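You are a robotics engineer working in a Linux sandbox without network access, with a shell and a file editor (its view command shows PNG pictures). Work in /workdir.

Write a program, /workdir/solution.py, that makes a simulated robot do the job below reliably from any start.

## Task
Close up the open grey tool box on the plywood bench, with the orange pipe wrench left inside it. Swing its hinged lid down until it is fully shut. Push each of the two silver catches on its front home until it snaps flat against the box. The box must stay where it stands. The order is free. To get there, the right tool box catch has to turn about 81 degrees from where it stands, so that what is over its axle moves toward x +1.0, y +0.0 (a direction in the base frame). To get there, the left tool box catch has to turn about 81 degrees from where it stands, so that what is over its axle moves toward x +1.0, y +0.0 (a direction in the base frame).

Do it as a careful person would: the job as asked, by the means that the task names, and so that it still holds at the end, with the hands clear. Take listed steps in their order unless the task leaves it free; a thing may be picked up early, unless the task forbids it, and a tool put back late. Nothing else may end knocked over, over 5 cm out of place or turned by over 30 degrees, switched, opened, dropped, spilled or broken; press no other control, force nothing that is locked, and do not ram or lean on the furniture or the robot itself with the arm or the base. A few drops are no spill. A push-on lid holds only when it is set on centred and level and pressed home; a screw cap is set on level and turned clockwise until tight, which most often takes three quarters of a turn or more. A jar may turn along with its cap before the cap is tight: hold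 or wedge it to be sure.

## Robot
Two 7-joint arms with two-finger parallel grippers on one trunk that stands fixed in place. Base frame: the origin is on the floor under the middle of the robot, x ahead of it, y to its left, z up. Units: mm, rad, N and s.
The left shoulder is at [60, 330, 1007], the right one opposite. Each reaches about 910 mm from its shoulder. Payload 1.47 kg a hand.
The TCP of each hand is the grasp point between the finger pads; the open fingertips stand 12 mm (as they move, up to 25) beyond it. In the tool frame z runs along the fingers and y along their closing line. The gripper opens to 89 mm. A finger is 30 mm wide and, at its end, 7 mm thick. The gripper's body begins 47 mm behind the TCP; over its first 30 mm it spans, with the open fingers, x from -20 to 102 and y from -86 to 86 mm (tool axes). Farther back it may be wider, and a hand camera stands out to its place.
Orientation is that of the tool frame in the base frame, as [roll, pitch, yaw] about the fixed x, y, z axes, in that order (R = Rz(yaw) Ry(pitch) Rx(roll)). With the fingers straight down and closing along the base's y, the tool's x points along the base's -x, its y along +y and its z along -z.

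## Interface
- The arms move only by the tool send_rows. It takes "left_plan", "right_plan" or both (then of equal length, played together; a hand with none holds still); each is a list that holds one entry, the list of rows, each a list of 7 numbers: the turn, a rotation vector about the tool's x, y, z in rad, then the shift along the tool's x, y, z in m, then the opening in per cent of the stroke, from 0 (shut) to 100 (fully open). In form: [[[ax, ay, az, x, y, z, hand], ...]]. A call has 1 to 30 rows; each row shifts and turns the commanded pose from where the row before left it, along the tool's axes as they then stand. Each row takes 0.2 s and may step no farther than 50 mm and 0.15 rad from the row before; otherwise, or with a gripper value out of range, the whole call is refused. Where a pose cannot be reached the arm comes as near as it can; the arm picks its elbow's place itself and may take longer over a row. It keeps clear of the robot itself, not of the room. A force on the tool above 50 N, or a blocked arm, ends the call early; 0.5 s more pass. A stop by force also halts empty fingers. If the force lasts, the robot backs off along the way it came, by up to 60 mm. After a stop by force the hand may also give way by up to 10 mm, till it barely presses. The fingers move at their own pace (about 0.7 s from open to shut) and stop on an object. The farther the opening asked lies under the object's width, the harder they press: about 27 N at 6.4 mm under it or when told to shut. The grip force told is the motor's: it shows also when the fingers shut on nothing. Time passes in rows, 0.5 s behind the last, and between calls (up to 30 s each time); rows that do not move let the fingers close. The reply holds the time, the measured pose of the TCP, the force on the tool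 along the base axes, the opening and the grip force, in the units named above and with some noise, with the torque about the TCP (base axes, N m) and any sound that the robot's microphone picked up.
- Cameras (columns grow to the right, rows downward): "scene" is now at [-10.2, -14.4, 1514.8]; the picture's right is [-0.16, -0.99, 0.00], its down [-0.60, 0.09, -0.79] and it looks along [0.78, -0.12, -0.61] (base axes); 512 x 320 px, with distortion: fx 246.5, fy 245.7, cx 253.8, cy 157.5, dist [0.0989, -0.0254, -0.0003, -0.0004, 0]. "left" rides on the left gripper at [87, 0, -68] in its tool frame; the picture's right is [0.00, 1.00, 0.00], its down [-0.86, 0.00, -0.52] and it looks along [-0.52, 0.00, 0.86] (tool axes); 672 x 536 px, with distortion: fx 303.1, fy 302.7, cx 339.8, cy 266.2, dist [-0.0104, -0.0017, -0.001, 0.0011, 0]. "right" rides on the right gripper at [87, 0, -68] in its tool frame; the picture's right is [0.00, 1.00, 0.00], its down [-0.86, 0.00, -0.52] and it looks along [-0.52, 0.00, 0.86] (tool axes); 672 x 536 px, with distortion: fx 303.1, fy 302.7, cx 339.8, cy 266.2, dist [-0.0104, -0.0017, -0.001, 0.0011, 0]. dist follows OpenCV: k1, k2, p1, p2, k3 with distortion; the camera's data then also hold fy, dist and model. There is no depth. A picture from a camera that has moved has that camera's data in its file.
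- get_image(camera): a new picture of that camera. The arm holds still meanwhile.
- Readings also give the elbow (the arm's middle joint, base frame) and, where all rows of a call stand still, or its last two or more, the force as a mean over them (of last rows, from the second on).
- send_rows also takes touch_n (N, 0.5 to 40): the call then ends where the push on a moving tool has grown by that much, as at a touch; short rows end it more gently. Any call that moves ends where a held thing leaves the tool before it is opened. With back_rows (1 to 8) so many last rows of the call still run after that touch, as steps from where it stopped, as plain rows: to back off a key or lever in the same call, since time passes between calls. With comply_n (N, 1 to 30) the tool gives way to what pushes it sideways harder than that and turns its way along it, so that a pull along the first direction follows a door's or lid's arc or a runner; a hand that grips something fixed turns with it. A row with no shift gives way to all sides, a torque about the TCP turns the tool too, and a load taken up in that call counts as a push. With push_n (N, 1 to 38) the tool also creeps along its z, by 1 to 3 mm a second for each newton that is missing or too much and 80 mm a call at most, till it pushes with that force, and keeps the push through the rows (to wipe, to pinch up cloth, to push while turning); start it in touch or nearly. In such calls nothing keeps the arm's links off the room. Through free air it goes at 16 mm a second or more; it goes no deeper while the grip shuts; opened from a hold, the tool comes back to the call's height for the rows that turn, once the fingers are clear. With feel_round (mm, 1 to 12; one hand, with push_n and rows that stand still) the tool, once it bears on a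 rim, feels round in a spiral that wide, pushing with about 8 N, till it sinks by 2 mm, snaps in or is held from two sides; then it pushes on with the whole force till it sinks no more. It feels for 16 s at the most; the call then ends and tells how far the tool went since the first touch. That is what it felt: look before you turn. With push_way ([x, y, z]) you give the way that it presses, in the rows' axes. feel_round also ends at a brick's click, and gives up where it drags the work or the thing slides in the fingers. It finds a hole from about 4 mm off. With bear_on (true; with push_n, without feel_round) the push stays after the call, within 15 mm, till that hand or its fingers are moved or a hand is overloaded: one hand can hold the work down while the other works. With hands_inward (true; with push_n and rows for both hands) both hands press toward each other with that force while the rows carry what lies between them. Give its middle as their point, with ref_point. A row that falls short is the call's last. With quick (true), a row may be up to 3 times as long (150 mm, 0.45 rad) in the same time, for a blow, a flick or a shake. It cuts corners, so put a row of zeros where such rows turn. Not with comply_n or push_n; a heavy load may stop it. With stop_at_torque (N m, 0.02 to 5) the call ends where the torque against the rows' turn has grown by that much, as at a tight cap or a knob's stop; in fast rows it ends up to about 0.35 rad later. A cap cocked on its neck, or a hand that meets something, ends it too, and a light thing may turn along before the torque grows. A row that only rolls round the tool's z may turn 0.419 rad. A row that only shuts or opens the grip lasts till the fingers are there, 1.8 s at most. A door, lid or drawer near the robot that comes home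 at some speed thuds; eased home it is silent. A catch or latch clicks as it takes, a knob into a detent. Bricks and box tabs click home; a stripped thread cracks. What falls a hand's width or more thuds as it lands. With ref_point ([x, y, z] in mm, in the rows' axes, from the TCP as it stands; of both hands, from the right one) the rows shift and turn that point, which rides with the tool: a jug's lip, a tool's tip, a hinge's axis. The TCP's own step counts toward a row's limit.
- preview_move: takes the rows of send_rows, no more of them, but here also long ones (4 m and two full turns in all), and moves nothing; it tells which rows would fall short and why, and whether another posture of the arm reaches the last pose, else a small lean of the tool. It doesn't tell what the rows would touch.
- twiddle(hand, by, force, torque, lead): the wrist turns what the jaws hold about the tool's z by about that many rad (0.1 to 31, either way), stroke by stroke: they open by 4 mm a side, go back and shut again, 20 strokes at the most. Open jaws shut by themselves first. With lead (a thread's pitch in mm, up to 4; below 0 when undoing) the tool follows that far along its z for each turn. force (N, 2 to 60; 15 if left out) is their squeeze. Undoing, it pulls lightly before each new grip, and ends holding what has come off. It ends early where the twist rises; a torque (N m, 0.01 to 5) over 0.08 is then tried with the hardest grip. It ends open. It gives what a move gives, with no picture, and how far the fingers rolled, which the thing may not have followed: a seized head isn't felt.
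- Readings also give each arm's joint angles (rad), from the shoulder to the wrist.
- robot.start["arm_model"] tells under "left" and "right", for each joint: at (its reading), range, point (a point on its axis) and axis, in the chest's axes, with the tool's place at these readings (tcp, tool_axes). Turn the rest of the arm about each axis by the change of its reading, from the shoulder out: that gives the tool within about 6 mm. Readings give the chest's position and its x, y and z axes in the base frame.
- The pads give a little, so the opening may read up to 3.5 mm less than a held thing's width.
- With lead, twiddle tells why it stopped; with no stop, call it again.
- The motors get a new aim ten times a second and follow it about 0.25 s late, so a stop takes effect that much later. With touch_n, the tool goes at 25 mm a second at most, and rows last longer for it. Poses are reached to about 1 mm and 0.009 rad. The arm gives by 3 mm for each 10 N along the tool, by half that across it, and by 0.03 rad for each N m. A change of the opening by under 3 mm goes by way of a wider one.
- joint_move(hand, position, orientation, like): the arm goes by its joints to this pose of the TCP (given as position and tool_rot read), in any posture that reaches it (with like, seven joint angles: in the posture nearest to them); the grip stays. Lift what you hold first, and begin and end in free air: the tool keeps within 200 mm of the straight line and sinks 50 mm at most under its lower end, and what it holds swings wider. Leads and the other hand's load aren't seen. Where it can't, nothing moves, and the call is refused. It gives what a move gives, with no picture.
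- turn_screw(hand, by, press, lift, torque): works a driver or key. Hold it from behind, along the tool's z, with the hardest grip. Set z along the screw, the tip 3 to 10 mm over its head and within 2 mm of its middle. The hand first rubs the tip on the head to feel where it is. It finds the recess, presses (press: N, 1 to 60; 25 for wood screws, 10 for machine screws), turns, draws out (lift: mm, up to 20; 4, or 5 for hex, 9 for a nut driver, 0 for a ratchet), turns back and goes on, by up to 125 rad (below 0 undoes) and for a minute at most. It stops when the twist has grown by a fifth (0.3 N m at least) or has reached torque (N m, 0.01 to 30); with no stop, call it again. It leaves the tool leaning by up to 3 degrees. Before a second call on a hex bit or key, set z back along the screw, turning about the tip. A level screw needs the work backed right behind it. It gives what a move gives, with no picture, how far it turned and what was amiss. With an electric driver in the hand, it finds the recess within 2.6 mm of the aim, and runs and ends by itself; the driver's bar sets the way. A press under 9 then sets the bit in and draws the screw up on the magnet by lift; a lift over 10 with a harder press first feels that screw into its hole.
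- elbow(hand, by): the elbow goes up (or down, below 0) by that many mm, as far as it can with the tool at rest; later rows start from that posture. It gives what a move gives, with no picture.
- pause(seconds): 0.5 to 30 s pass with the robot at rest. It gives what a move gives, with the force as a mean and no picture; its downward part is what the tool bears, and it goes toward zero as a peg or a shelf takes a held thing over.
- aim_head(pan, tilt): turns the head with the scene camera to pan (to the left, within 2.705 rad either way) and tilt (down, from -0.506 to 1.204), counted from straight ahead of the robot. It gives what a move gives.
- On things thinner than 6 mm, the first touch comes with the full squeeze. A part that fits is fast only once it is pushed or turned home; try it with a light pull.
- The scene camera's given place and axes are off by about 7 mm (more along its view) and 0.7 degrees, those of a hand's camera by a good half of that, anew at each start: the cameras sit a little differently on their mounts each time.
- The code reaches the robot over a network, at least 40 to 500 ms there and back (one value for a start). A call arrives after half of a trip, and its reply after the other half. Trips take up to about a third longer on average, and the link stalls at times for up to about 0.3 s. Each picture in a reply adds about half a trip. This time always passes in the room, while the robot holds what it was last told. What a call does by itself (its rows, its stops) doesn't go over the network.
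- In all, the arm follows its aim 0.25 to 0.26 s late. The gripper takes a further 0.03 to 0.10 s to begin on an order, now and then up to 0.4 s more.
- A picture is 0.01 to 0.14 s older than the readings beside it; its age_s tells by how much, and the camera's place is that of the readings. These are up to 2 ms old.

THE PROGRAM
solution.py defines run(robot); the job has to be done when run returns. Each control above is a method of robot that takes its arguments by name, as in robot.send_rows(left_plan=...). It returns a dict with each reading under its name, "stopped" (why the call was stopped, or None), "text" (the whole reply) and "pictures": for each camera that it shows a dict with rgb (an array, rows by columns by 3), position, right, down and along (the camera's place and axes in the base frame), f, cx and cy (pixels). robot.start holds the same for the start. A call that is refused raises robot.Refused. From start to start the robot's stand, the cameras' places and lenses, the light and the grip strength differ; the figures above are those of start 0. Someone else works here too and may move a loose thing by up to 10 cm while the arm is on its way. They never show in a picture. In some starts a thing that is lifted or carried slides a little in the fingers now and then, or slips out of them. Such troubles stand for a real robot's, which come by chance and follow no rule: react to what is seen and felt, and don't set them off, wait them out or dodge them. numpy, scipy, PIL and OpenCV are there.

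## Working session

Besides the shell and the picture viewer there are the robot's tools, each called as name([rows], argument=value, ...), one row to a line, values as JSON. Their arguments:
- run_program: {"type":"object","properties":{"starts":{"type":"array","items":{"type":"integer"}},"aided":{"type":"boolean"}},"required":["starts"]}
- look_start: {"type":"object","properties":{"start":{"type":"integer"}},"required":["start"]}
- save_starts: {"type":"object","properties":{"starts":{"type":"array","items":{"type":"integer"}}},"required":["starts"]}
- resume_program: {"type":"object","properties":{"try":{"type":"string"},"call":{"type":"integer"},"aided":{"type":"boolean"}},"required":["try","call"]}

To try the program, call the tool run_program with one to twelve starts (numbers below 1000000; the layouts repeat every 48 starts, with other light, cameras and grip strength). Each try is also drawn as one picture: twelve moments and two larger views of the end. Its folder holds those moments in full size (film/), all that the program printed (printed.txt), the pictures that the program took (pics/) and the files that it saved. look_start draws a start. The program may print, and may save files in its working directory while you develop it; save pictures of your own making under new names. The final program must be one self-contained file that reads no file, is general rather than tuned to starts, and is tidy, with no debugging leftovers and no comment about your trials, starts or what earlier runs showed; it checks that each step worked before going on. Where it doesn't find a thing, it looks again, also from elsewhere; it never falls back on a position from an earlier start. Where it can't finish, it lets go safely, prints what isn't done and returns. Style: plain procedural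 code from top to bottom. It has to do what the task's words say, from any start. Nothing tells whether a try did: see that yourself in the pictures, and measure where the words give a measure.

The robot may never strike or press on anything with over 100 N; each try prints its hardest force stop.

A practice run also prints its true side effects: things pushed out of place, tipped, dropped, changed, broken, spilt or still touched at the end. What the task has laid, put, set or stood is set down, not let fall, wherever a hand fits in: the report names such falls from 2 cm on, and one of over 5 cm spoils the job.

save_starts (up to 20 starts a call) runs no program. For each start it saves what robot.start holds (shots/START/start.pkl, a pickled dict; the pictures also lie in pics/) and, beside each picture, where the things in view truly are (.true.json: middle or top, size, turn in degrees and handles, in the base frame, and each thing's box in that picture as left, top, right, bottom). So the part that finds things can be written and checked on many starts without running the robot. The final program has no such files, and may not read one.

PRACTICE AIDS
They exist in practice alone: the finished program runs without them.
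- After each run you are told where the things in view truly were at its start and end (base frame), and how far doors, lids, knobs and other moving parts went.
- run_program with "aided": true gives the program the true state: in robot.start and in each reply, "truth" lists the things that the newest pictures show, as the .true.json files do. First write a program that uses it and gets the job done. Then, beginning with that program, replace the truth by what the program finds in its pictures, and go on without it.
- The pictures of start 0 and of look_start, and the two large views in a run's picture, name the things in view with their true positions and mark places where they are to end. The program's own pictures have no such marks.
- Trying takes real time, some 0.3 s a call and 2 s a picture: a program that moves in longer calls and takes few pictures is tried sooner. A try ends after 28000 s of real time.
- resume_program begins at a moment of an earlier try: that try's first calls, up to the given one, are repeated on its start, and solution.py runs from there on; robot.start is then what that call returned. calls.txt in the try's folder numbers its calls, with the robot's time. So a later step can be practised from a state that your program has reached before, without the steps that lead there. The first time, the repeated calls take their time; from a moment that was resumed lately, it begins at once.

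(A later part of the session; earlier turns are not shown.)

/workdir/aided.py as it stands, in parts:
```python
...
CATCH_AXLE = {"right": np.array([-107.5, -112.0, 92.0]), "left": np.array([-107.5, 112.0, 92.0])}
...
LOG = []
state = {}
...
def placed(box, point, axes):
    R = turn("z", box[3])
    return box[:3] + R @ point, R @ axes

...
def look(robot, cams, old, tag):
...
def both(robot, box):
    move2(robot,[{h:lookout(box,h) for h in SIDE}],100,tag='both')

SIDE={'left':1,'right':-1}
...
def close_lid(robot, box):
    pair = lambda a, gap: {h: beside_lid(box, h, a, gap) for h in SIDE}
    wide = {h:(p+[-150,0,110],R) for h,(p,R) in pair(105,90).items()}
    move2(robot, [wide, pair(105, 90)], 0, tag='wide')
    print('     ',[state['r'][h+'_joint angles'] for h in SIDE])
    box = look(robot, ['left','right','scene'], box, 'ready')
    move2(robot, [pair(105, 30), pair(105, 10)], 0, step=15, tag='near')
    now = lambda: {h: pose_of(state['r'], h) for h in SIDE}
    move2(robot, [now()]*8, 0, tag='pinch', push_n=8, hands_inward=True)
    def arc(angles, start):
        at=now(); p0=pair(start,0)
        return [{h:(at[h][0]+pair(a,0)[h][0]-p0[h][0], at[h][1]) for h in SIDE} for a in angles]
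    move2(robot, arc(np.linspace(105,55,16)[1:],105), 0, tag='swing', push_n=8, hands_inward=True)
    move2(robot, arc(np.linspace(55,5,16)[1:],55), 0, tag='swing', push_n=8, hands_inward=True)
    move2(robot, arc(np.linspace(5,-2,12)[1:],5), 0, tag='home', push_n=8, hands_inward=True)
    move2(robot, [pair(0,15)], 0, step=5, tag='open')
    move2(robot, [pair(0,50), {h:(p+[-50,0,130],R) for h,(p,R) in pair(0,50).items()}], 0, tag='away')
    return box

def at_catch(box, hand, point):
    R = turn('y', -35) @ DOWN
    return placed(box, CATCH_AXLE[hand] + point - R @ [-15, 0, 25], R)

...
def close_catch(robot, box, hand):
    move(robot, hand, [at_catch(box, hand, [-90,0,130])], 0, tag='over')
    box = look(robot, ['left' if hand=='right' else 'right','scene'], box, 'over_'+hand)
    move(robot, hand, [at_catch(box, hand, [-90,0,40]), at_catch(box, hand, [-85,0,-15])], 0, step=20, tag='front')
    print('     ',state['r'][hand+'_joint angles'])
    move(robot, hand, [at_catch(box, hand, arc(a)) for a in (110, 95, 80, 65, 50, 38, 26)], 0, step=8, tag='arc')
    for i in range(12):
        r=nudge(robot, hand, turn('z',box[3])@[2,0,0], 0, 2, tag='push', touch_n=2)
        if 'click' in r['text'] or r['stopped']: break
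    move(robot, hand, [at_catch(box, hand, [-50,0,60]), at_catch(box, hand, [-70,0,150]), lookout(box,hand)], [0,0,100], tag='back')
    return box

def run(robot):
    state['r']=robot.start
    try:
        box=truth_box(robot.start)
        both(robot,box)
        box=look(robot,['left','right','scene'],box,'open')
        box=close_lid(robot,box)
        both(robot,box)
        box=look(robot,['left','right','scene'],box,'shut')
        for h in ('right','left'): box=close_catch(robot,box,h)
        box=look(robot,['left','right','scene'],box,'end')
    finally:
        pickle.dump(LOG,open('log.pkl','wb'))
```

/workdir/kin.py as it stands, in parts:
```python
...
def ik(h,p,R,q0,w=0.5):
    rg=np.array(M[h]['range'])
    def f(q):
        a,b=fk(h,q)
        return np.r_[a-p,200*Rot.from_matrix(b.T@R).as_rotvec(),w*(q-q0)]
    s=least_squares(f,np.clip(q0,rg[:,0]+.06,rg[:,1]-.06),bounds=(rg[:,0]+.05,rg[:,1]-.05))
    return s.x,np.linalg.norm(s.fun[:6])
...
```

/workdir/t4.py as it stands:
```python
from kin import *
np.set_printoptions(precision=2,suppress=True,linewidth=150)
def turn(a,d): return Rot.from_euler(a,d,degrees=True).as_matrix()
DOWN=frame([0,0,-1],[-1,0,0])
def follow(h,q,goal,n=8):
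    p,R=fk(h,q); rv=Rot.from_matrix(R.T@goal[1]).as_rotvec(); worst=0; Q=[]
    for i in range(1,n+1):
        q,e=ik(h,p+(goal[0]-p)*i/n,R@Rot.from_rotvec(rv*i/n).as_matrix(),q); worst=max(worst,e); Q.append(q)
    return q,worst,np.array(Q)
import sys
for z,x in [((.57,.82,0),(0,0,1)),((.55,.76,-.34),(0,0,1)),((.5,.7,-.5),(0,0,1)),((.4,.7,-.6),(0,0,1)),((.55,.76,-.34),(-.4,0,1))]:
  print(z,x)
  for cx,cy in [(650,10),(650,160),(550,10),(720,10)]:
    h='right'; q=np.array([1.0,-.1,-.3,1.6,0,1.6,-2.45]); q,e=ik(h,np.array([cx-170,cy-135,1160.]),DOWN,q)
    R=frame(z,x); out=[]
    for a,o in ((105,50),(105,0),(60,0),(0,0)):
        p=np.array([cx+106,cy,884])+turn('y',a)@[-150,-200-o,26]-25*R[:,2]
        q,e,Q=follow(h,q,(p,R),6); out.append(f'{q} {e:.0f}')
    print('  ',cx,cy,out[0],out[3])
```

View /workdir/m.png

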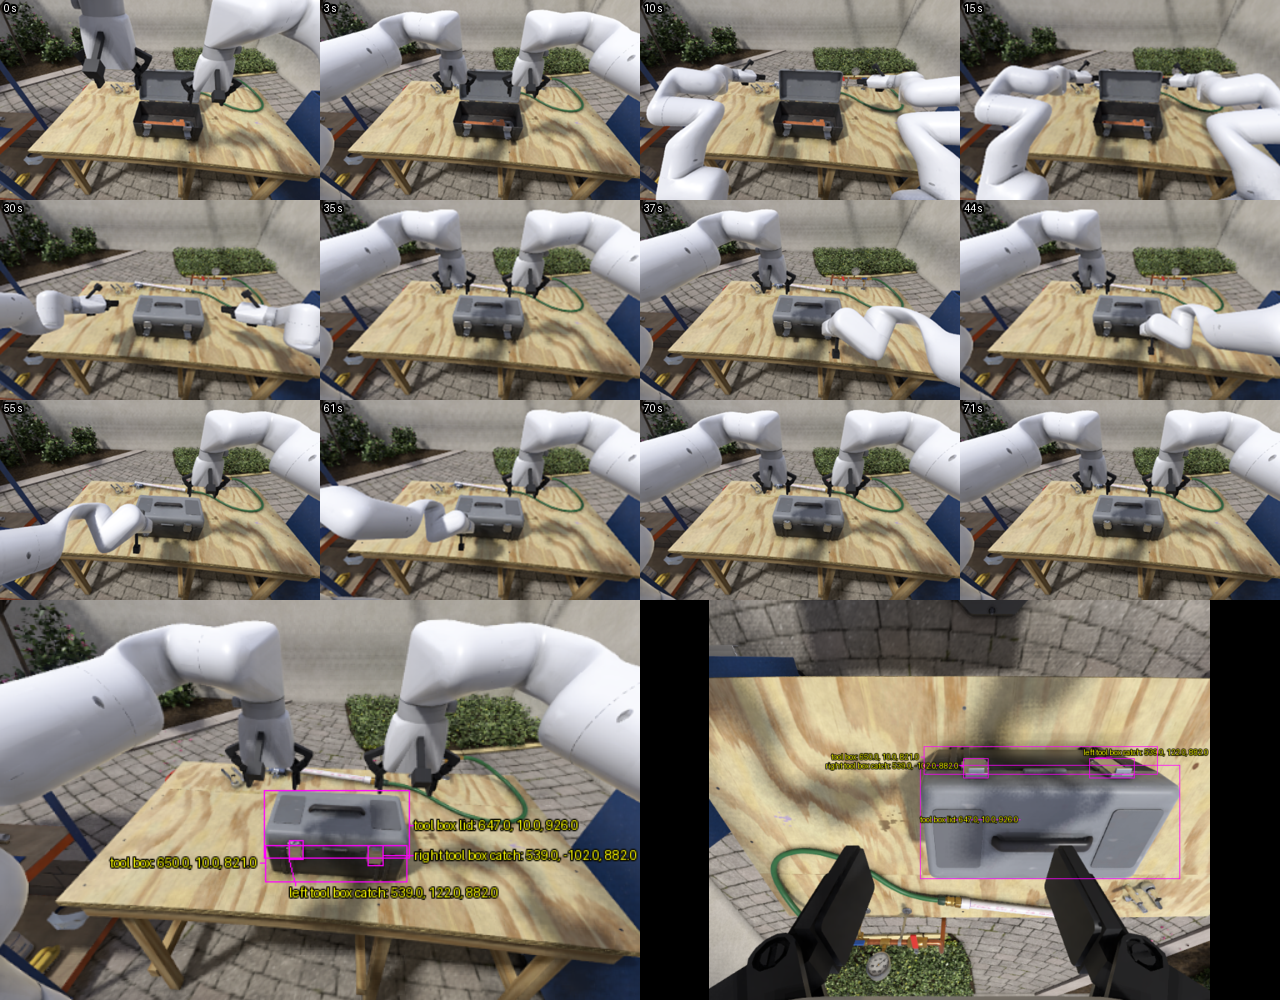

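```bash
cd /workdir; cat > t5.py <<'E'
exec(open('t4.py').read().split('import sys')[0])
for pitch,yaw in [(35,0),(28,0),(22,0),(30,15),(30,30)]:
  print(pitch,yaw)
  for cx,cy in [(650,60),(550,-10),(600,-60),(470,-10),(650,-150)]:
    h='right'; q=np.array([1.0,-.1,-.3,1.6,0,1.6,-2.45]); q,e=ik(h,np.array([cx-170,cy-135,1160.]),DOWN,q)
    R=turn('z',-yaw)@turn('y',-pitch)@DOWN; out=[]
    for pt in ([-90,0,130],[-85,0,-18],[-45,0,-18],[-8,0,45]):
        p=np.array([cx-107.5,cy-112,852])+pt-R@[-15,0,25]
        q,e,Q=follow(h,q,(p,R),5); out.append(f'{q[3:]} {e:.0f}')
    print('  ',cx,cy,*out[1:])
E
python3 t5.py
```

```text
35 0
   650 60 [ 2.5  -1.29  0.39 -1.27] 0 [ 2.4  -1.27  0.34 -1.35] 0 [ 2.33 -0.95  0.4  -1.72] 0
   550 -10 [ 2.92 -1.17  0.32 -1.32] 0 [ 2.81 -1.32  0.29 -1.28] 0 [ 2.75 -0.93  0.38 -1.74] 0
   600 -60 [ 2.87 -1.49  0.21 -1.31] 0 [ 2.74 -1.58  0.19 -1.27] 0 [ 2.7  -1.01  0.26 -1.87] 0
   470 -10 [ 3.11 -0.57  0.45 -1.51] 0 [ 3.05 -0.74  0.31 -1.53] 0 [ 2.94 -0.61  0.48 -1.82] 0
   650 -150 [ 2.74 -1.96  0.05 -1.21] 0 [ 2.6  -1.98  0.02 -1.17] 0 [ 2.65 -0.99  0.12 -2.17] 0
28 0
   650 60 [ 2.49 -0.93  0.37 -1.63] 0 [ 2.4  -0.87  0.34 -1.74] 0 [ 2.28 -0.61  0.47 -2.03] 0
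   550 -10 [ 2.9  -0.88  0.36 -1.64] 0 [ 2.8  -0.96  0.31 -1.66] 0 [ 2.69 -0.68  0.47 -1.99] 0
   600 -60 [ 2.88 -1.01  0.25 -1.78] 0 [ 2.76 -1.04  0.21 -1.81] 0 [ 2.65 -0.68  0.38 -2.18] 0
   470 -10 [ 3.07 -0.49  0.51 -1.69] 0 [ 3.01 -0.62  0.39 -1.73] 0 [ 2.88 -0.51  0.58 -1.96] 0
   650 -150 [ 2.85 -1.04  0.09 -2.12] 0 [ 2.73 -0.94  0.06 -2.2 ] 0 [ 2.61 -0.54  0.28 -2.55] 0
22 0
   650 60 [ 2.46 -0.61  0.41 -1.93] 0 [ 2.36 -0.53  0.39 -2.05] 0 [ 2.22 -0.38  0.56 -2.24] 0
   550 -10 [ 2.87 -0.66  0.43 -1.86] 0 [ 2.77 -0.69  0.38 -1.92] 0 [ 2.63 -0.51  0.57 -2.15] 0
   600 -60 [ 2.85 -0.73  0.35 -2.05] 0 [ 2.74 -0.69  0.31 -2.13] 0 [ 2.58 -0.49  0.5  -2.34] 0
   470 -10 [ 3.03 -0.42  0.56 -1.83] 0 [ 2.96 -0.5   0.47 -1.88] 0 [ 2.81 -0.42  0.66 -2.07] 0
   650 -150 [ 2.82 -0.68  0.25 -2.42] 0 [ 2.7  -0.54  0.21 -2.54] 0 [ 2.53 -0.39  0.43 -2.68] 0
30 15
   650 60 [ 2.4  -0.91  0.56 -1.35] 0 [ 2.31 -0.88  0.53 -1.43] 0 [ 2.19 -0.71  0.64 -1.67] 0
   550 -10 [ 2.81 -0.87  0.55 -1.31] 0 [ 2.72 -0.95  0.51 -1.33] 0 [ 2.61 -0.74  0.63 -1.61] 0
   600 -60 [ 2.81 -1.02  0.44 -1.41] 0 [ 2.7  -1.07  0.4  -1.44] 0 [ 2.59 -0.79  0.52 -1.76] 0
   470 -10 [ 2.95 -0.51  0.64 -1.35] 0 [ 2.9  -0.64  0.56 -1.37] 0 [ 2.78 -0.54  0.7  -1.61] 0
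   650 -150 [ 2.8  -1.21  0.26 -1.6 ] 0 [ 2.67 -1.19  0.23 -1.63] 0 [ 2.57 -0.78  0.37 -2.03] 0
30 30
   650 60 [ 2.29 -0.77  0.74 -1.2 ] 0 [ 2.19 -0.75  0.71 -1.27] 0 [ 2.06 -0.65  0.83 -1.46] 0
   550 -10 [ 2.69 -0.77  0.73 -1.1 ] 0 [ 2.61 -0.83  0.7  -1.14] 0 [ 2.49 -0.7   0.81 -1.37] 0
   600 -60 [ 2.71 -0.9   0.63 -1.21] 0 [ 2.61 -0.93  0.59 -1.25] 0 [ 2.48 -0.76  0.71 -1.49] 0
   470 -10 [ 2.82 -0.51  0.79 -1.1 ] 0 [ 2.76 -0.62  0.74 -1.12] 0 [ 2.65 -0.53  0.87 -1.34] 0
   650 -150 [ 2.73 -1.07  0.46 -1.38] 0 [ 2.61 -1.06  0.43 -1.42] 0 [ 2.48 -0.8   0.56 -1.7 ] 0
```

```bash
cd /workdir; python3 - <<'E'
s=open('aided.py').read()
s=s.replace("R = turn('y', -35) @ DOWN\n    return placed(box, CATCH_AXLE[hand] + point - R @ [-15, 0, 25], R)","R = turn('z', 15*SIDE[hand]) @ turn('y', -33) @ DOWN\n    return placed(box, CATCH_AXLE[hand] + point - R @ [-15, 0, 23], R)")
s=s.replace("[-85,0,-15])]","[-85,0,-20])]").replace("(110, 95, 80,","(115, 95, 80,")
s=s.replace("look(robot, ['left','right','scene'], box, 'ready')","look(robot, ['scene'], box, 'ready')")
s=s.replace("""        both(robot,box)
        box=look(robot,['left','right','scene'],box,'open')""","""        LOG.append(dict(tag='start',pics=robot.start['pictures'],truth=robot.start['truth'],reply={k:v for k,v in robot.start.items() if k not in('pictures','truth')}))
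        c=box[:3]+[0,0,150]-robot.start['pictures']['scene']['position']
        state['r']=robot.aim_head(pan=float(np.arctan2(c[1],c[0])),tilt=float(np.arctan2(-c[2],np.hypot(c[0],c[1]))))
        both(robot,box)
        box=look(robot,['left','right','scene'],box,'open')""")
s=s.replace("[2,0,0], 0, 2","[2.5,0,0], 0, 2")
open('aided.py','w').write(s)
E
cp aided.py solution.py
```

```text
(no output)
```

run_program(starts=[100,101,102,103,104,105], aided=true)

```text
start 100: the program ran to its end; ended at 74 s after 40 calls; force stops 0; side effects: none; picture: runs/011_start100/film.png
truly, at the start (base frame, mm): tool box lid middle [724.0, 10.0, 979.0], turned to 105.0 degrees (shut 0.0, open 105.0); right tool box catch middle [413.0, -102.0, 858.0], turned to 72.7 degrees (shut 0.0, open 110.0); left tool box catch middle [413.0, 122.0, 858.0], turned to 72.7 degrees (shut 0.0, open 110.0)
truly, at the end (base frame, mm): tool box lid middle [547.0, 10.0, 926.0], turned to -0.0 degrees (shut 0.0, open 105.0); right tool box catch middle [440.0, -102.0, 882.0], turned to 0.0 degrees (shut 0.0, open 110.0); left tool box catch middle [440.0, 122.0, 882.0], turned to 0.1 degrees (shut 0.0, open 110.0); tool box middle [550.0, 10.0, 821.0], turned -90.0 degrees
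truly, parts that move: tool box lid turns from 0 (shut) to 105 (open) degrees: 105 at the start, -0 to 105 on the way, -0 at the end; right tool box catch turns from 0 (shut) to 110 (open) degrees: 72.7 at the start, 0 to 73 on the way, 0 at the end; left tool box catch turns from 0 (shut) to 110 (open) degrees: 72.7 at the start, 0.1 to 73.2 on the way, 0.1 at the end; red supply valve lever turns from 0 (shut) to 90 (open) degrees: 0 at the start, 0 to 0 on the way, 0 at the end; ratchet square drive turns from 0 (shut) to 360 (open) degrees: -0 at the start, -0 to -0 on the way, -0 at the end; blue bleed cock turns from 0 (shut) to 90 (open) degrees: 0 at the start, 0 to 0 on the way, 0 at the end; pipe repair clamp sprung half turns from 0 (shut) to 60 (open) degrees: 16.4 at the start, 16.4 to 16.4 on the way, 16.4 at the end
6, 898.7] F [0.5, 0.3, -0.8] 0.0 [-0.0, 73.0, 73.0, [550.0, 10.0, 821.0]]  
 28.6 open [-2.3  4.  -3.4] r [482.6, -228.3, 899.0] F [0.1, -0.6, -0.3] 0.0 [-0.0, 73.0, 73.0, [550.0, 10.0, 821.0]]  
 31.2 away [-2.1  0.9 -0.4] l [432.8, 288.2, 1032.0] F [0.5, -0.9, 0.1] 0.0 [-0.0, 73.0, 73.0, [550.0, 10.0, 821.0]]  
 31.2 away [1.3 1.2 0.6] r [436.2, -266.1, 1033.0] F [0.4, 0.1, 0.7] 0.0 [-0.0, 73.0, 73.0, [550.0, 10.0, 821.0]]  
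 36.7 both [ 2.1 -2.9 -0.3] l [382.1, 142.1, 1159.7] F [0.7, 0.2, 0.2] 88.8 [-0.0, 73.0, 73.0, [550.0, 10.0, 821.0]]  
 36.7 both [-0.9 -1.2  0.1] r [379.1, -126.2, 1160.1] F [-0.3, 0.6, 0.3] 88.9 [-0.0, 73.0, 73.0, [550.0, 10.0, 821.0]]  
   look shut [550.  10. 760.  -0.]
 39.9 over 2.8 r [327.5, -98.1, 992.6] F [-0.4, 0.6, 0.6] 0.2 [-0.0, 73.0, 73.0, [550.0, 10.0, 821.0]]  
   look over_right [550.  10. 760.  -0.]
 43.3 front 2.5 r [333.6, -93.2, 843.9] F [-0.8, 0.5, 0.0] 0.2 [-0.0, 73.0, 73.0, [550.0, 10.0, 821.0]]  
      [0.572, -0.225, 0.344, 2.749, -0.941, 0.578, -1.169]
 47.9 arc 0.8 r [397.8, -95.5, 905.7] F [-0.6, -0.7, -0.5] 0.2 [-0.0, 13.4, 73.1, [550.0, 10.0, 821.0]]  
 49.1 push r [400.0, -95.6, 904.6] F [-0.8, -0.2, -0.2] 0.2 [-0.0, 12.2, 73.1, [550.0, 10.0, 821.0]]  
 50.2 push r [402.0, -95.7, 904.8] F [0.0, -0.3, -0.5] 0.2 [-0.0, 10.1, 73.1, [550.0, 10.0, 821.0]]  
 51.4 push r [403.9, -95.7, 904.8] F [-0.6, 0.8, 0.1] 0.2 [-0.0, 8.5, 73.2, [550.0, 10.0, 821.0]]  
 52.5 push r [406.3, -95.6, 905.9] F [0.7, -0.2, 0.6] 0.2 [-0.0, 0.1, 73.2, [550.0, 10.0, 821.0]] click 
 55.5 back 5.3 r [375.2, -123.5, 1158.2] F [-1.6, -0.1, -0.2] 88.9 [-0.0, 0.1, 73.2, [550.0, 10.0, 821.0]]  
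 57.6 over 2.3 l [328.4, 113.3, 992.6] F [-0.8, -0.1, -0.1] 0.0 [-0.0, 0.1, 73.2, [550.0, 10.0, 821.0]]  
   look over_left [550.  10. 760.  -0.]
 61.2 front 2.3 l [332.1, 116.9, 844.5] F [0.0, -0.1, -0.4] 0.0 [-0.0, 0.1, 73.2, [550.0, 10.0, 821.0]]  
      [0.138, -0.403, 0.759, 2.855, -0.667, 0.419, -1.398]
 65.8 arc 1.2 l [397.8, 116.4, 905.8] F [0.0, -0.7, -0.4] 0.0 [-0.0, 0.1, 13.3, [550.0, 10.0, 821.0]]  
 67.0 push l [401.0, 116.2, 906.6] F [0.2, 0.2, -0.3] 0.0 [-0.0, 0.1, 10.3, [550.0, 10.0, 821.0]]  
 68.2 push l [403.7, 116.5, 905.3] F [0.4, 0.3, 0.1] 0.0 [-0.0, 0.0, 8.7, [550.0, 10.0, 821.0]]  
 69.3 push l [405.9, 116.4, 905.3] F [-0.2, 0.2, -0.7] 0.0 [-0.0, 0.0, 0.1, [550.0, 10.0, 821.0]] click 
 73.1 back 3.9 l [377.2, 144.9, 1162.7] F [-0.5, 0.2, -0.9] 89.0 [-0.0, 0.0, 0.1, [550.0, 10.0, 821.0]]  
   look end [550.  10. 760.  -0.]

start 101: the program ran to its end; ended at 69 s after 39 calls; force stops 0; side effects: none; picture: runs/011_start101/film.png
truly, at the start (base frame, mm): tool box lid middle [824.0, 60.0, 979.0], turned to 105.0 degrees (shut 0.0, open 105.0); right tool box catch middle [513.0, -52.0, 858.0], turned to 72.7 degrees (shut 0.0, open 110.0); left tool box catch middle [513.0, 172.0, 858.0], turned to 72.7 degrees (shut 0.0, open 110.0)
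truly, at the end (base frame, mm): tool box lid middle [647.0, 60.0, 926.0], turned to -0.0 degrees (shut 0.0, open 105.0); right tool box catch middle [539.0, -52.0, 882.0], turned to 0.0 degrees (shut 0.0, open 110.0); left tool box catch middle [540.0, 172.0, 882.0], turned to 0.1 degrees (shut 0.0, open 110.0); tool box middle [650.0, 60.0, 821.0], turned -90.0 degrees
truly, parts that move: tool box lid turns from 0 (shut) to 105 (open) degrees: 105 at the start, -0 to 105 on the way, -0 at the end; right tool box catch turns from 0 (shut) to 110 (open) degrees: 72.7 at the start, 0 to 73 on the way, 0 at the end; left tool box catch turns from 0 (shut) to 110 (open) degrees: 72.7 at the start, 0.1 to 73.2 on the way, 0.1 at the end; red supply valve lever turns from 0 (shut) to 90 (open) degrees: 0 at the start, 0 to 0 on the way, 0 at the end; ratchet square drive turns from 0 (shut) to 360 (open) degrees: -0 at the start, -0 to -0 on the way, -0 at the end; blue bleed cock turns from 0 (shut) to 90 (open) degrees: 0 at the start, 0 to 0 on the way, 0 at the end; pipe repair clamp sprung half turns from 0 (shut) to 60 (open) degrees: 16.4 at the start, 16.4 to 16.4 on the way, 16.4 at the end
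73.0, [650.0, 60.0, 821.0]] thud 
       ['heard: thud']
 28.6 open [-1.2 -6.6 -2.6] l [583.7, 295.7, 899.8] F [0.1, 0.5, -0.3] 0.3 [-0.0, 73.0, 73.0, [650.0, 60.0, 821.0]]  
 28.6 open [-2.9  7.  -4.2] r [582.0, -175.3, 898.2] F [1.0, -0.4, 0.4] 0.0 [-0.0, 73.0, 73.0, [650.0, 60.0, 821.0]]  
 30.7 away [-0.4  0.1 -0. ] l [534.5, 337.4, 1032.4] F [-0.7, -0.1, 0.0] 0.3 [-0.0, 73.0, 73.0, [650.0, 60.0, 821.0]]  
 30.7 away [ 0.4 -0.3 -1. ] r [535.3, -217.6, 1031.4] F [-0.4, -0.1, -0.1] 0.0 [-0.0, 73.0, 73.0, [650.0, 60.0, 821.0]]  
 35.6 both [ 0.4  0.2 -0.6] l [480.4, 195.2, 1159.4] F [0.0, 0.0, 0.3] 88.5 [-0.0, 73.0, 73.0, [650.0, 60.0, 821.0]]  
 35.6 both [1.2 0.4 1.6] r [481.2, -74.6, 1161.6] F [-0.1, 0.2, 0.2] 88.7 [-0.0, 73.0, 73.0, [650.0, 60.0, 821.0]]  
   look shut [650.  60. 760.  -0.]
 38.5 over 0.9 r [427.8, -45.1, 992.4] F [0.1, -0.1, -0.4] 0.0 [-0.0, 73.0, 73.0, [650.0, 60.0, 821.0]]  
   look over_right [650.  60. 760.  -0.]
 41.8 front 1.7 r [433.8, -46.5, 844.4] F [-0.3, -0.4, 0.1] 0.0 [-0.0, 73.0, 73.0, [650.0, 60.0, 821.0]]  
      [0.459, 0.103, 0.328, 2.4, -1.061, 0.613, -1.215]
 46.3 arc 1.1 r [496.9, -45.5, 905.2] F [0.0, -0.2, -0.1] 0.0 [-0.0, 14.1, 73.1, [650.0, 60.0, 821.0]]  
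 47.4 push r [499.1, -45.5, 905.5] F [-0.4, -0.3, -0.5] 0.0 [-0.0, 12.0, 73.1, [650.0, 60.0, 821.0]]  
 48.6 push r [501.4, -46.5, 905.8] F [-0.6, 0.8, 0.4] 0.0 [-0.0, 10.1, 73.1, [650.0, 60.0, 821.0]]  
 49.7 push r [504.0, -46.2, 905.4] F [-0.4, 0.4, 0.3] 0.0 [-0.0, 0.1, 73.2, [650.0, 60.0, 821.0]] click 
 52.4 back 1.0 r [479.7, -74.7, 1160.9] F [-0.1, 0.8, -0.1] 88.3 [-0.0, 0.1, 73.2, [650.0, 60.0, 821.0]]  
 54.4 over 0.7 l [428.6, 164.9, 993.2] F [-0.3, -0.4, -0.3] 0.0 [-0.0, 0.1, 73.2, [650.0, 60.0, 821.0]]  
   look over_left [650.  60. 760.  -0.]
 57.7 front 1.0 l [434.0, 166.1, 843.2] F [-0.2, 0.5, -0.4] 0.0 [-0.0, 0.1, 73.2, [650.0, 60.0, 821.0]]  
      [0.698, -0.119, -0.225, 2.669, -1.253, 0.421, -1.272]
 62.2 arc 1.2 l [496.1, 165.1, 906.5] F [-1.4, 0.4, 0.6] 0.0 [-0.0, 0.1, 14.2, [650.0, 60.0, 821.0]]  
 63.3 push l [498.6, 165.2, 906.6] F [-0.8, -0.1, -1.0] 0.0 [-0.0, 0.1, 12.1, [650.0, 60.0, 821.0]]  
 64.5 push l [501.2, 165.2, 906.6] F [-0.1, -0.7, -0.7] 0.0 [-0.0, 0.0, 10.0, [650.0, 60.0, 821.0]]  
 65.6 push l [503.9, 165.2, 906.5] F [-0.4, 0.1, -0.2] 0.0 [-0.0, 0.0, 0.1, [650.0, 60.0, 821.0]] click 
 68.3 back 0.5 l [480.3, 195.4, 1160.2] F [0.4, 0.6, 0.4] 88.5 [-0.0, 0.0, 0.1, [650.0, 60.0, 821.0]]  
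   look end [650.  60. 760.  -0.]

start 102: the program ran to its end; ended at 69 s after 40 calls; force stops 0; side effects: none; picture: runs/011_start102/film.png
truly, at the start (base frame, mm): tool box lid middle [774.0, 60.0, 979.0], turned to 105.0 degrees (shut 0.0, open 105.0); right tool box catch middle [463.0, -52.0, 858.0], turned to 72.7 degrees (shut 0.0, open 110.0); left tool box catch middle [463.0, 172.0, 858.0], turned to 72.7 degrees (shut 0.0, open 110.0)
truly, at the end (base frame, mm): tool box lid middle [597.0, 60.0, 926.0], turned to -0.0 degrees (shut 0.0, open 105.0); right tool box catch middle [489.0, -52.0, 882.0], turned to 0.0 degrees (shut 0.0, open 110.0); left tool box catch middle [489.0, 172.0, 882.0], turned to 0.1 degrees (shut 0.0, open 110.0); tool box middle [600.0, 60.0, 821.0], turned -90.0 degrees
truly, parts that move: tool box lid turns from 0 (shut) to 105 (open) degrees: 105 at the start, -0 to 105 on the way, -0 at the end; right tool box catch turns from 0 (shut) to 110 (open) degrees: 72.7 at the start, 0 to 73 on the way, 0 at the end; left tool box catch turns from 0 (shut) to 110 (open) degrees: 72.7 at the start, 0.1 to 73.1 on the way, 0.1 at the end; red supply valve lever turns from 0 (shut) to 90 (open) degrees: 0 at the start, 0 to 0 on the way, 0 at the end; ratchet square drive turns from 0 (shut) to 360 (open) degrees: -0 at the start, -0 to -0 on the way, -0 at the end; blue bleed cock turns from 0 (shut) to 90 (open) degrees: 0 at the start, 0 to 0 on the way, 0 at the end; pipe repair clamp sprung half turns from 0 (shut) to 60 (open) degrees: 16.4 at the start, 16.4 to 16.4 on the way, 16.4 at the end
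534.3, 295.8, 899.1] F [-0.8, 0.7, -0.3] 0.0 [-0.0, 73.0, 73.0, [600.0, 60.0, 821.0]]  
 29.0 open [-1.8  5.2 -5.1] r [533.1, -177.1, 897.3] F [-0.5, -0.4, -0.7] 0.1 [-0.0, 73.0, 73.0, [600.0, 60.0, 821.0]]  
 30.9 away [-2.5 -1.3  0.4] l [482.4, 336.0, 1032.8] F [0.8, -0.9, 0.6] 0.0 [-0.0, 73.0, 73.0, [600.0, 60.0, 821.0]]  
 30.9 away [ 0.9 -0.5 -0.5] r [485.8, -217.8, 1031.9] F [0.0, 0.4, 0.2] 0.1 [-0.0, 73.0, 73.0, [600.0, 60.0, 821.0]]  
 35.5 both [1.9 1.3 0.9] l [431.9, 196.3, 1160.9] F [0.9, 0.3, -0.7] 88.9 [-0.0, 73.0, 73.0, [600.0, 60.0, 821.0]]  
 35.5 both [0.1 0.7 0.7] r [430.1, -74.3, 1160.7] F [-0.2, -0.4, -1.2] 88.7 [-0.0, 73.0, 73.0, [600.0, 60.0, 821.0]]  
   look shut [600.  60. 760.  -0.]
 38.2 over 2.7 r [376.3, -43.7, 993.6] F [-0.3, -0.7, 0.7] 0.0 [-0.0, 73.0, 73.0, [600.0, 60.0, 821.0]]  
   look over_right [600.  60. 760.  -0.]
 41.2 front 1.4 r [383.9, -46.7, 842.9] F [0.2, 0.4, 1.0] 0.0 [-0.0, 73.0, 73.0, [600.0, 60.0, 821.0]]  
      [0.408, 0.003, 0.473, 2.515, -1.019, 0.621, -1.147]
 45.7 arc 0.6 r [447.2, -45.9, 906.7] F [0.7, 0.2, 0.6] 0.0 [-0.0, 12.8, 73.1, [600.0, 60.0, 821.0]]  
 46.7 push r [450.0, -45.5, 905.9] F [0.1, -0.1, -0.5] 0.0 [-0.0, 10.8, 73.1, [600.0, 60.0, 821.0]]  
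 47.8 push r [452.0, -44.8, 905.9] F [0.3, 0.8, 0.2] 0.0 [-0.0, 9.4, 73.1, [600.0, 60.0, 821.0]]  
 48.9 push r [454.4, -45.9, 905.9] F [-1.0, -0.3, 0.5] 0.0 [-0.0, 0.1, 73.1, [600.0, 60.0, 821.0]] click 
 51.9 back 2.0 r [428.5, -73.7, 1160.3] F [0.4, -0.7, 0.4] 88.8 [-0.0, 0.1, 73.1, [600.0, 60.0, 821.0]]  
 53.8 over 2.0 l [378.5, 165.3, 991.1] F [0.1, 0.0, -0.3] 0.0 [-0.0, 0.1, 73.1, [600.0, 60.0, 821.0]]  
   look over_left [600.  60. 760.  -0.]
 56.8 front 1.7 l [382.4, 166.6, 844.1] F [0.4, -0.3, 0.5] 0.0 [-0.0, 0.1, 73.1, [600.0, 60.0, 821.0]]  
      [0.445, -0.274, 0.129, 2.819, -1.133, 0.428, -1.29]
 61.2 arc 0.2 l [447.1, 165.4, 906.1] F [-1.1, 0.2, -0.4] 0.0 [-0.0, 0.1, 13.7, [600.0, 60.0, 821.0]]  
 62.3 push l [449.0, 165.8, 905.7] F [-0.5, 0.0, -0.1] 0.0 [-0.0, 0.1, 12.1, [600.0, 60.0, 821.0]]  
 63.4 push l [451.3, 166.1, 905.6] F [-0.6, -0.2, -0.9] 0.0 [-0.0, 0.0, 10.2, [600.0, 60.0, 821.0]]  
 64.4 push l [453.9, 165.9, 905.5] F [0.3, -0.8, 0.3] 0.0 [-0.0, 0.0, 8.0, [600.0, 60.0, 821.0]]  
 65.5 push l [456.7, 166.0, 905.6] F [0.7, 0.2, 0.0] 0.0 [-0.0, 0.0, 0.1, [600.0, 60.0, 821.0]] click 
 68.5 back 1.4 l [428.8, 194.3, 1160.0] F [-0.3, -0.3, 0.0] 88.6 [-0.0, 0.0, 0.1, [600.0, 60.0, 821.0]]  
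   look end [600.  60. 760.  -0.]

start 103: the program ran to its end; ended at 76 s after 39 calls; force stops 0; side effects: none; picture: runs/011_start103/film.png
truly, at the start (base frame, mm): tool box lid middle [824.0, 10.0, 979.0], turned to 105.0 degrees (shut 0.0, open 105.0); right tool box catch middle [513.0, -102.0, 858.0], turned to 72.7 degrees (shut 0.0, open 110.0); left tool box catch middle [513.0, 122.0, 858.0], turned to 72.7 degrees (shut 0.0, open 110.0)
truly, at the end (base frame, mm): tool box lid middle [647.0, 10.0, 926.0], turned to -0.0 degrees (shut 0.0, open 105.0); right tool box catch middle [539.0, -102.0, 882.0], turned to 0.0 degrees (shut 0.0, open 110.0); left tool box catch middle [539.0, 122.0, 882.0], turned to 0.1 degrees (shut 0.0, open 110.0); tool box middle [650.0, 10.0, 821.0], turned -90.0 degrees
truly, parts that move: tool box lid turns from 0 (shut) to 105 (open) degrees: 105 at the start, -0 to 105 on the way, -0 at the end; right tool box catch turns from 0 (shut) to 110 (open) degrees: 72.7 at the start, 0 to 73 on the way, 0 at the end; left tool box catch turns from 0 (shut) to 110 (open) degrees: 72.7 at the start, 0.1 to 73.2 on the way, 0.1 at the end; red supply valve lever turns from 0 (shut) to 90 (open) degrees: 0 at the start, 0 to 0 on the way, 0 at the end; ratchet square drive turns from 0 (shut) to 360 (open) degrees: -0 at the start, -0 to -0 on the way, -0 at the end; blue bleed cock turns from 0 (shut) to 90 (open) degrees: 0 at the start, 0 to 0 on the way, 0 at the end; pipe repair clamp sprung half turns from 0 (shut) to 60 (open) degrees: 16.4 at the start, 16.4 to 16.4 on the way, 16.4 at the end
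2, -8.7, 5.6] 0.0 [-0.0, 73.0, 73.0, [650.0, 10.0, 821.0]]  
 31.2 open [-2.3 -6.3 -3.4] l [582.6, 246.0, 899.0] F [0.1, 0.3, -0.6] 0.0 [-0.0, 73.0, 73.0, [650.0, 10.0, 821.0]]  
 31.2 open [-3.   6.4 -4.3] r [581.9, -225.9, 898.1] F [-0.1, 0.3, 0.9] 0.0 [-0.0, 73.0, 73.0, [650.0, 10.0, 821.0]]  
 33.4 away [ 0.2 -1.1  0.6] l [535.1, 286.2, 1033.0] F [0.9, -0.1, 0.7] 0.0 [-0.0, 73.0, 73.0, [650.0, 10.0, 821.0]]  
 33.4 away [ 1.3 -0.   0.3] r [536.2, -267.3, 1032.7] F [-0.7, 0.1, -0.4] 0.0 [-0.0, 73.0, 73.0, [650.0, 10.0, 821.0]]  
 38.4 both [ 0.4  0.8 -0.3] l [480.4, 145.8, 1159.7] F [-0.4, -0.4, -0.4] 88.8 [-0.0, 73.0, 73.0, [650.0, 10.0, 821.0]]  
 38.4 both [0.1 1.7 0.6] r [480.1, -123.3, 1160.6] F [-0.1, 0.2, 0.7] 88.6 [-0.0, 73.0, 73.0, [650.0, 10.0, 821.0]]  
   look shut [650.  10. 760.  -0.]
 42.0 over 2.2 r [430.1, -94.3, 993.2] F [-0.5, -0.3, 0.4] 0.0 [-0.0, 73.0, 73.0, [650.0, 10.0, 821.0]]  
   look over_right [650.  10. 760.  -0.]
 45.7 front 3.1 r [431.3, -97.9, 843.5] F [0.1, 0.1, -0.2] 0.0 [-0.0, 73.0, 73.0, [650.0, 10.0, 821.0]]  
      [0.255, -0.01, 0.41, 2.543, -1.117, 0.499, -1.237]
 50.5 arc 0.3 r [497.0, -95.4, 906.0] F [-0.6, 0.5, -0.2] 0.0 [-0.0, 13.6, 73.1, [650.0, 10.0, 821.0]]  
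 51.8 push r [498.8, -95.2, 905.6] F [-0.1, -0.5, -0.9] 0.0 [-0.0, 12.2, 73.1, [650.0, 10.0, 821.0]]  
 53.0 push r [502.1, -95.2, 906.5] F [-0.8, -0.2, 0.1] 0.0 [-0.0, 9.0, 73.1, [650.0, 10.0, 821.0]]  
 54.2 push r [504.7, -95.1, 906.6] F [0.4, 0.0, 0.6] 0.0 [-0.0, 0.1, 73.2, [650.0, 10.0, 821.0]] click 
 57.3 back 3.5 r [476.5, -124.9, 1160.2] F [-0.1, -0.2, -0.7] 88.7 [-0.0, 0.1, 73.2, [650.0, 10.0, 821.0]]  
 59.3 over 2.0 l [429.7, 116.9, 993.0] F [0.4, 0.5, 0.0] 0.0 [-0.0, 0.1, 73.2, [650.0, 10.0, 821.0]]  
   look over_left [650.  10. 760.  -0.]
 63.0 front 3.1 l [431.6, 113.0, 843.7] F [-0.4, 0.2, -0.2] 0.0 [-0.0, 0.1, 73.2, [650.0, 10.0, 821.0]]  
      [0.171, -0.042, 0.456, 2.576, -1.124, 0.468, -1.253]
 67.7 arc 1.2 l [498.3, 116.1, 906.2] F [-0.9, 0.4, 0.2] 0.0 [-0.0, 0.1, 12.3, [650.0, 10.0, 821.0]]  
 68.9 push l [500.8, 115.8, 905.7] F [-0.2, 0.2, -0.2] 0.0 [-0.0, 0.1, 10.6, [650.0, 10.0, 821.0]]  
 70.2 push l [503.3, 116.9, 905.7] F [-0.6, 0.1, -0.8] 0.0 [-0.0, 0.0, 8.4, [650.0, 10.0, 821.0]]  
 71.4 push l [504.6, 116.2, 905.6] F [0.9, -0.2, 0.4] 0.0 [-0.0, 0.0, 0.1, [650.0, 10.0, 821.0]] click 
 74.5 back 1.3 l [480.7, 143.9, 1159.7] F [0.2, -0.1, 0.0] 88.8 [-0.0, 0.0, 0.1, [650.0, 10.0, 821.0]]  
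   look end [650.  10. 760.  -0.]

start 104: the program ran to its end; ended at 60 s after 39 calls; force stops 0; side effects: none; picture: runs/011_start104/film.png
truly, at the start (base frame, mm): tool box lid middle [774.0, 10.0, 979.0], turned to 105.0 degrees (shut 0.0, open 105.0); right tool box catch middle [463.0, -102.0, 858.0], turned to 72.7 degrees (shut 0.0, open 110.0); left tool box catch middle [463.0, 122.0, 858.0], turned to 72.7 degrees (shut 0.0, open 110.0)
truly, at the end (base frame, mm): tool box lid middle [597.0, 10.0, 926.0], turned to -0.0 degrees (shut 0.0, open 105.0); right tool box catch middle [489.0, -102.0, 882.0], turned to 0.0 degrees (shut 0.0, open 110.0); left tool box catch middle [489.0, 122.0, 882.0], turned to 0.1 degrees (shut 0.0, open 110.0); tool box middle [600.0, 10.0, 821.0], turned -90.0 degrees
truly, parts that move: tool box lid turns from 0 (shut) to 105 (open) degrees: 105 at the start, -0 to 105 on the way, -0 at the end; right tool box catch turns from 0 (shut) to 110 (open) degrees: 72.7 at the start, 0 to 73 on the way, 0 at the end; left tool box catch turns from 0 (shut) to 110 (open) degrees: 72.7 at the start, 0.1 to 73.1 on the way, 0.1 at the end; red supply valve lever turns from 0 (shut) to 90 (open) degrees: 0 at the start, 0 to 0 on the way, 0 at the end; ratchet square drive turns from 0 (shut) to 360 (open) degrees: -0 at the start, -0 to -0 on the way, -0 at the end; blue bleed cock turns from 0 (shut) to 90 (open) degrees: 0 at the start, 0 to 0 on the way, 0 at the end; pipe repair clamp sprung half turns from 0 (shut) to 60 (open) degrees: 16.4 at the start, 16.4 to 16.4 on the way, 16.4 at the end
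 -8.2, 5.7] 0.0 [-0.0, 73.0, 73.0, [600.0, 10.0, 821.0]]  
 24.2 open [-1.9 -6.2 -3.2] l [533.0, 246.1, 899.2] F [-0.5, -0.7, 0.4] 0.0 [-0.0, 73.0, 73.0, [600.0, 10.0, 821.0]]  
 24.2 open [-1.4  4.8 -3.8] r [533.5, -227.5, 898.6] F [-0.5, -0.9, 0.6] 0.0 [-0.0, 73.0, 73.0, [600.0, 10.0, 821.0]]  
 25.9 away [-0.7  0.3  0.1] l [484.2, 287.6, 1032.5] F [-0.8, -0.6, -0.8] 0.0 [-0.0, 73.0, 73.0, [600.0, 10.0, 821.0]]  
 25.9 away [-0.6  0.7 -0.2] r [484.3, -266.6, 1032.2] F [-1.0, 0.5, 0.6] 0.0 [-0.0, 73.0, 73.0, [600.0, 10.0, 821.0]]  
 30.5 both [1.2 0.3 0.2] l [431.2, 145.3, 1160.2] F [0.0, 0.3, -1.3] 89.0 [-0.0, 73.0, 73.0, [600.0, 10.0, 821.0]]  
 30.5 both [-0.5  0.  -0.5] r [429.5, -125.0, 1159.5] F [-0.3, 0.4, -0.2] 89.0 [-0.0, 73.0, 73.0, [600.0, 10.0, 821.0]]  
   look shut [600.  10. 760.  -0.]
 32.5 over 0.3 r [378.1, -95.5, 993.4] F [-0.8, -0.3, -0.3] 0.0 [-0.0, 73.0, 73.0, [600.0, 10.0, 821.0]]  
   look over_right [600.  10. 760.  -0.]
 35.1 front 1.3 r [383.0, -95.4, 841.8] F [0.7, 0.3, 0.0] 0.0 [-0.0, 73.0, 73.0, [600.0, 10.0, 821.0]]  
      [0.548, -0.106, 0.227, 2.648, -1.056, 0.541, -1.189]
 39.5 arc 1.4 r [446.6, -94.9, 907.4] F [-0.8, 0.8, -0.9] 0.0 [-0.0, 13.2, 73.1, [600.0, 10.0, 821.0]]  
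 40.5 push r [448.8, -95.2, 907.4] F [0.3, 1.1, -0.7] 0.0 [-0.0, 11.1, 73.1, [600.0, 10.0, 821.0]]  
 41.4 push r [451.7, -96.0, 907.4] F [-0.7, 0.2, -0.6] 0.0 [-0.0, 9.0, 73.1, [600.0, 10.0, 821.0]]  
 42.4 push r [454.1, -95.6, 907.2] F [0.3, -0.2, 0.6] 0.0 [-0.0, 0.1, 73.1, [600.0, 10.0, 821.0]] click 
 45.1 back 0.9 r [430.3, -124.2, 1159.8] F [0.7, -0.1, 0.9] 88.8 [-0.0, 0.1, 73.1, [600.0, 10.0, 821.0]]  
 46.8 over 0.3 l [378.2, 115.6, 992.8] F [-1.0, -0.8, 0.0] 0.0 [-0.0, 0.1, 73.1, [600.0, 10.0, 821.0]]  
   look over_left [600.  10. 760.  -0.]
 49.4 front 0.8 l [383.5, 115.0, 842.5] F [-0.4, 0.5, 0.3] 0.0 [-0.0, 0.1, 73.1, [600.0, 10.0, 821.0]]  
      [0.475, -0.155, 0.248, 2.698, -1.073, 0.499, -1.208]
 53.7 arc 0.5 l [447.0, 115.4, 906.7] F [-0.3, -1.0, 0.2] 0.0 [-0.0, 0.1, 13.1, [600.0, 10.0, 821.0]]  
 54.7 push l [449.8, 115.0, 906.7] F [-1.3, 0.3, -0.3] 0.0 [-0.0, 0.1, 11.2, [600.0, 10.0, 821.0]]  
 55.7 push l [452.3, 115.2, 906.7] F [-0.5, 0.3, 1.0] 0.0 [-0.0, 0.0, 8.9, [600.0, 10.0, 821.0]]  
 56.6 push l [455.2, 115.1, 906.8] F [0.2, 0.1, 0.3] 0.0 [-0.0, 0.0, 0.1, [600.0, 10.0, 821.0]] click 
 59.5 back 1.5 l [429.3, 144.1, 1161.0] F [-0.5, -0.7, 0.9] 88.8 [-0.0, 0.0, 0.1, [600.0, 10.0, 821.0]]  
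   look end [600.  10. 760.  -0.]

start 105: the program ran to its end; ended at 69 s after 39 calls; force stops 0; side effects: none; picture: runs/011_start105/film.png
truly, at the start (base frame, mm): tool box lid middle [724.0, 10.0, 979.0], turned to 105.0 degrees (shut 0.0, open 105.0); right tool box catch middle [413.0, -102.0, 858.0], turned to 72.7 degrees (shut 0.0, open 110.0); left tool box catch middle [413.0, 122.0, 858.0], turned to 72.7 degrees (shut 0.0, open 110.0)
truly, at the end (base frame, mm): tool box lid middle [547.0, 10.0, 926.0], turned to -0.0 degrees (shut 0.0, open 105.0); right tool box catch middle [439.0, -102.0, 882.0], turned to 0.0 degrees (shut 0.0, open 110.0); left tool box catch middle [439.0, 122.0, 882.0], turned to 0.1 degrees (shut 0.0, open 110.0); tool box middle [550.0, 10.0, 821.0], turned -90.0 degrees
truly, parts that move: tool box lid turns from 0 (shut) to 105 (open) degrees: 105 at the start, -0 to 105 on the way, -0 at the end; right tool box catch turns from 0 (shut) to 110 (open) degrees: 72.7 at the start, 0 to 73 on the way, 0 at the end; left tool box catch turns from 0 (shut) to 110 (open) degrees: 72.7 at the start, 0.1 to 73.1 on the way, 0.1 at the end; red supply valve lever turns from 0 (shut) to 90 (open) degrees: 0 at the start, 0 to 0 on the way, 0 at the end; ratchet square drive turns from 0 (shut) to 360 (open) degrees: -0 at the start, -0 to -0 on the way, -0 at the end; blue bleed cock turns from 0 (shut) to 90 (open) degrees: 0 at the start, 0 to 0 on the way, 0 at the end; pipe repair clamp sprung half turns from 0 (shut) to 60 (open) degrees: 16.4 at the start, 16.4 to 16.4 on the way, 16.4 at the end
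[-0.8, -7.0, 5.6] 0.0 [-0.0, 73.0, 73.0, [550.0, 10.0, 821.0]]  
 27.1 open [-1.7 -5.4 -3.7] l [483.2, 246.9, 898.7] F [-0.1, -0.4, -0.5] 0.0 [-0.0, 73.0, 73.0, [550.0, 10.0, 821.0]]  
 27.1 open [-1.9  4.3 -2.9] r [483.0, -228.0, 899.5] F [0.7, 0.4, 1.1] 0.0 [-0.0, 73.0, 73.0, [550.0, 10.0, 821.0]]  
 29.0 away [-1.5 -1.5 -0.9] l [433.4, 285.8, 1031.5] F [0.0, -0.2, 0.4] 0.0 [-0.0, 73.0, 73.0, [550.0, 10.0, 821.0]]  
 29.0 away [-0.5 -2.1 -0.2] r [434.4, -269.4, 1032.2] F [0.9, -0.4, -0.6] 0.0 [-0.0, 73.0, 73.0, [550.0, 10.0, 821.0]]  
 33.8 both [1.5 1.8 2.3] l [381.5, 146.8, 1162.3] F [-0.1, 1.1, 0.2] 88.7 [-0.0, 73.0, 73.0, [550.0, 10.0, 821.0]]  
 33.8 both [-1.1  1.1  1.7] r [378.9, -123.9, 1161.7] F [0.3, 0.1, -0.1] 88.9 [-0.0, 73.0, 73.0, [550.0, 10.0, 821.0]]  
   look shut [550.  10. 760.  -0.]
 36.9 over 2.0 r [329.4, -96.0, 991.5] F [0.0, -0.2, -0.6] 0.0 [-0.0, 73.0, 73.0, [550.0, 10.0, 821.0]]  
   look over_right [550.  10. 760.  -0.]
 40.3 front 0.8 r [332.5, -95.4, 843.4] F [0.3, -0.6, 0.2] 0.0 [-0.0, 73.0, 73.0, [550.0, 10.0, 821.0]]  
      [0.564, -0.232, 0.349, 2.756, -0.932, 0.572, -1.171]
 44.9 arc 0.6 r [397.8, -95.5, 906.1] F [0.0, 0.2, -0.8] 0.0 [-0.0, 12.9, 73.1, [550.0, 10.0, 821.0]]  
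 46.0 push r [400.2, -95.6, 905.8] F [-0.2, -0.2, 0.6] 0.0 [-0.0, 11.1, 73.1, [550.0, 10.0, 821.0]]  
 47.2 push r [403.2, -94.8, 905.6] F [-0.7, 0.3, -0.5] 0.0 [-0.0, 8.5, 73.1, [550.0, 10.0, 821.0]]  
 48.3 push r [405.6, -94.9, 905.6] F [-0.4, 0.0, -0.8] 0.0 [-0.0, 0.1, 73.1, [550.0, 10.0, 821.0]] click 
 51.3 back 1.4 r [378.9, -124.1, 1159.8] F [0.0, 0.1, -0.9] 88.6 [-0.0, 0.1, 73.1, [550.0, 10.0, 821.0]]  
 53.3 over 1.6 l [327.7, 115.7, 991.6] F [-0.5, 0.0, -0.3] 0.0 [-0.0, 0.1, 73.1, [550.0, 10.0, 821.0]]  
   look over_left [550.  10. 760.  -0.]
 56.7 front 1.7 l [333.1, 114.0, 843.8] F [1.5, 0.2, 0.5] 0.0 [-0.0, 0.1, 73.1, [550.0, 10.0, 821.0]]  
      [0.45, -0.305, 0.415, 2.82, -0.895, 0.508, -1.239]
 61.3 arc 0.5 l [397.2, 116.0, 906.3] F [-0.5, 0.1, -0.4] 0.0 [-0.0, 0.1, 13.4, [550.0, 10.0, 821.0]]  
 62.5 push l [398.9, 115.7, 906.4] F [-0.7, -0.8, -0.1] 0.0 [-0.0, 0.0, 11.8, [550.0, 10.0, 821.0]]  
 63.6 push l [402.8, 115.6, 906.7] F [0.3, 0.5, 0.1] 0.0 [-0.0, 0.0, 8.5, [550.0, 10.0, 821.0]]  
 64.8 push l [405.0, 116.3, 906.4] F [0.1, 0.2, -0.5] 0.0 [-0.0, 0.0, 0.1, [550.0, 10.0, 821.0]] click 
 67.9 back 1.3 l [378.9, 145.7, 1160.0] F [0.0, 0.3, 0.0] 88.8 [-0.0, 0.0, 0.1, [550.0, 10.0, 821.0]]  
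   look end [550.  10. 760.  -0.]
```

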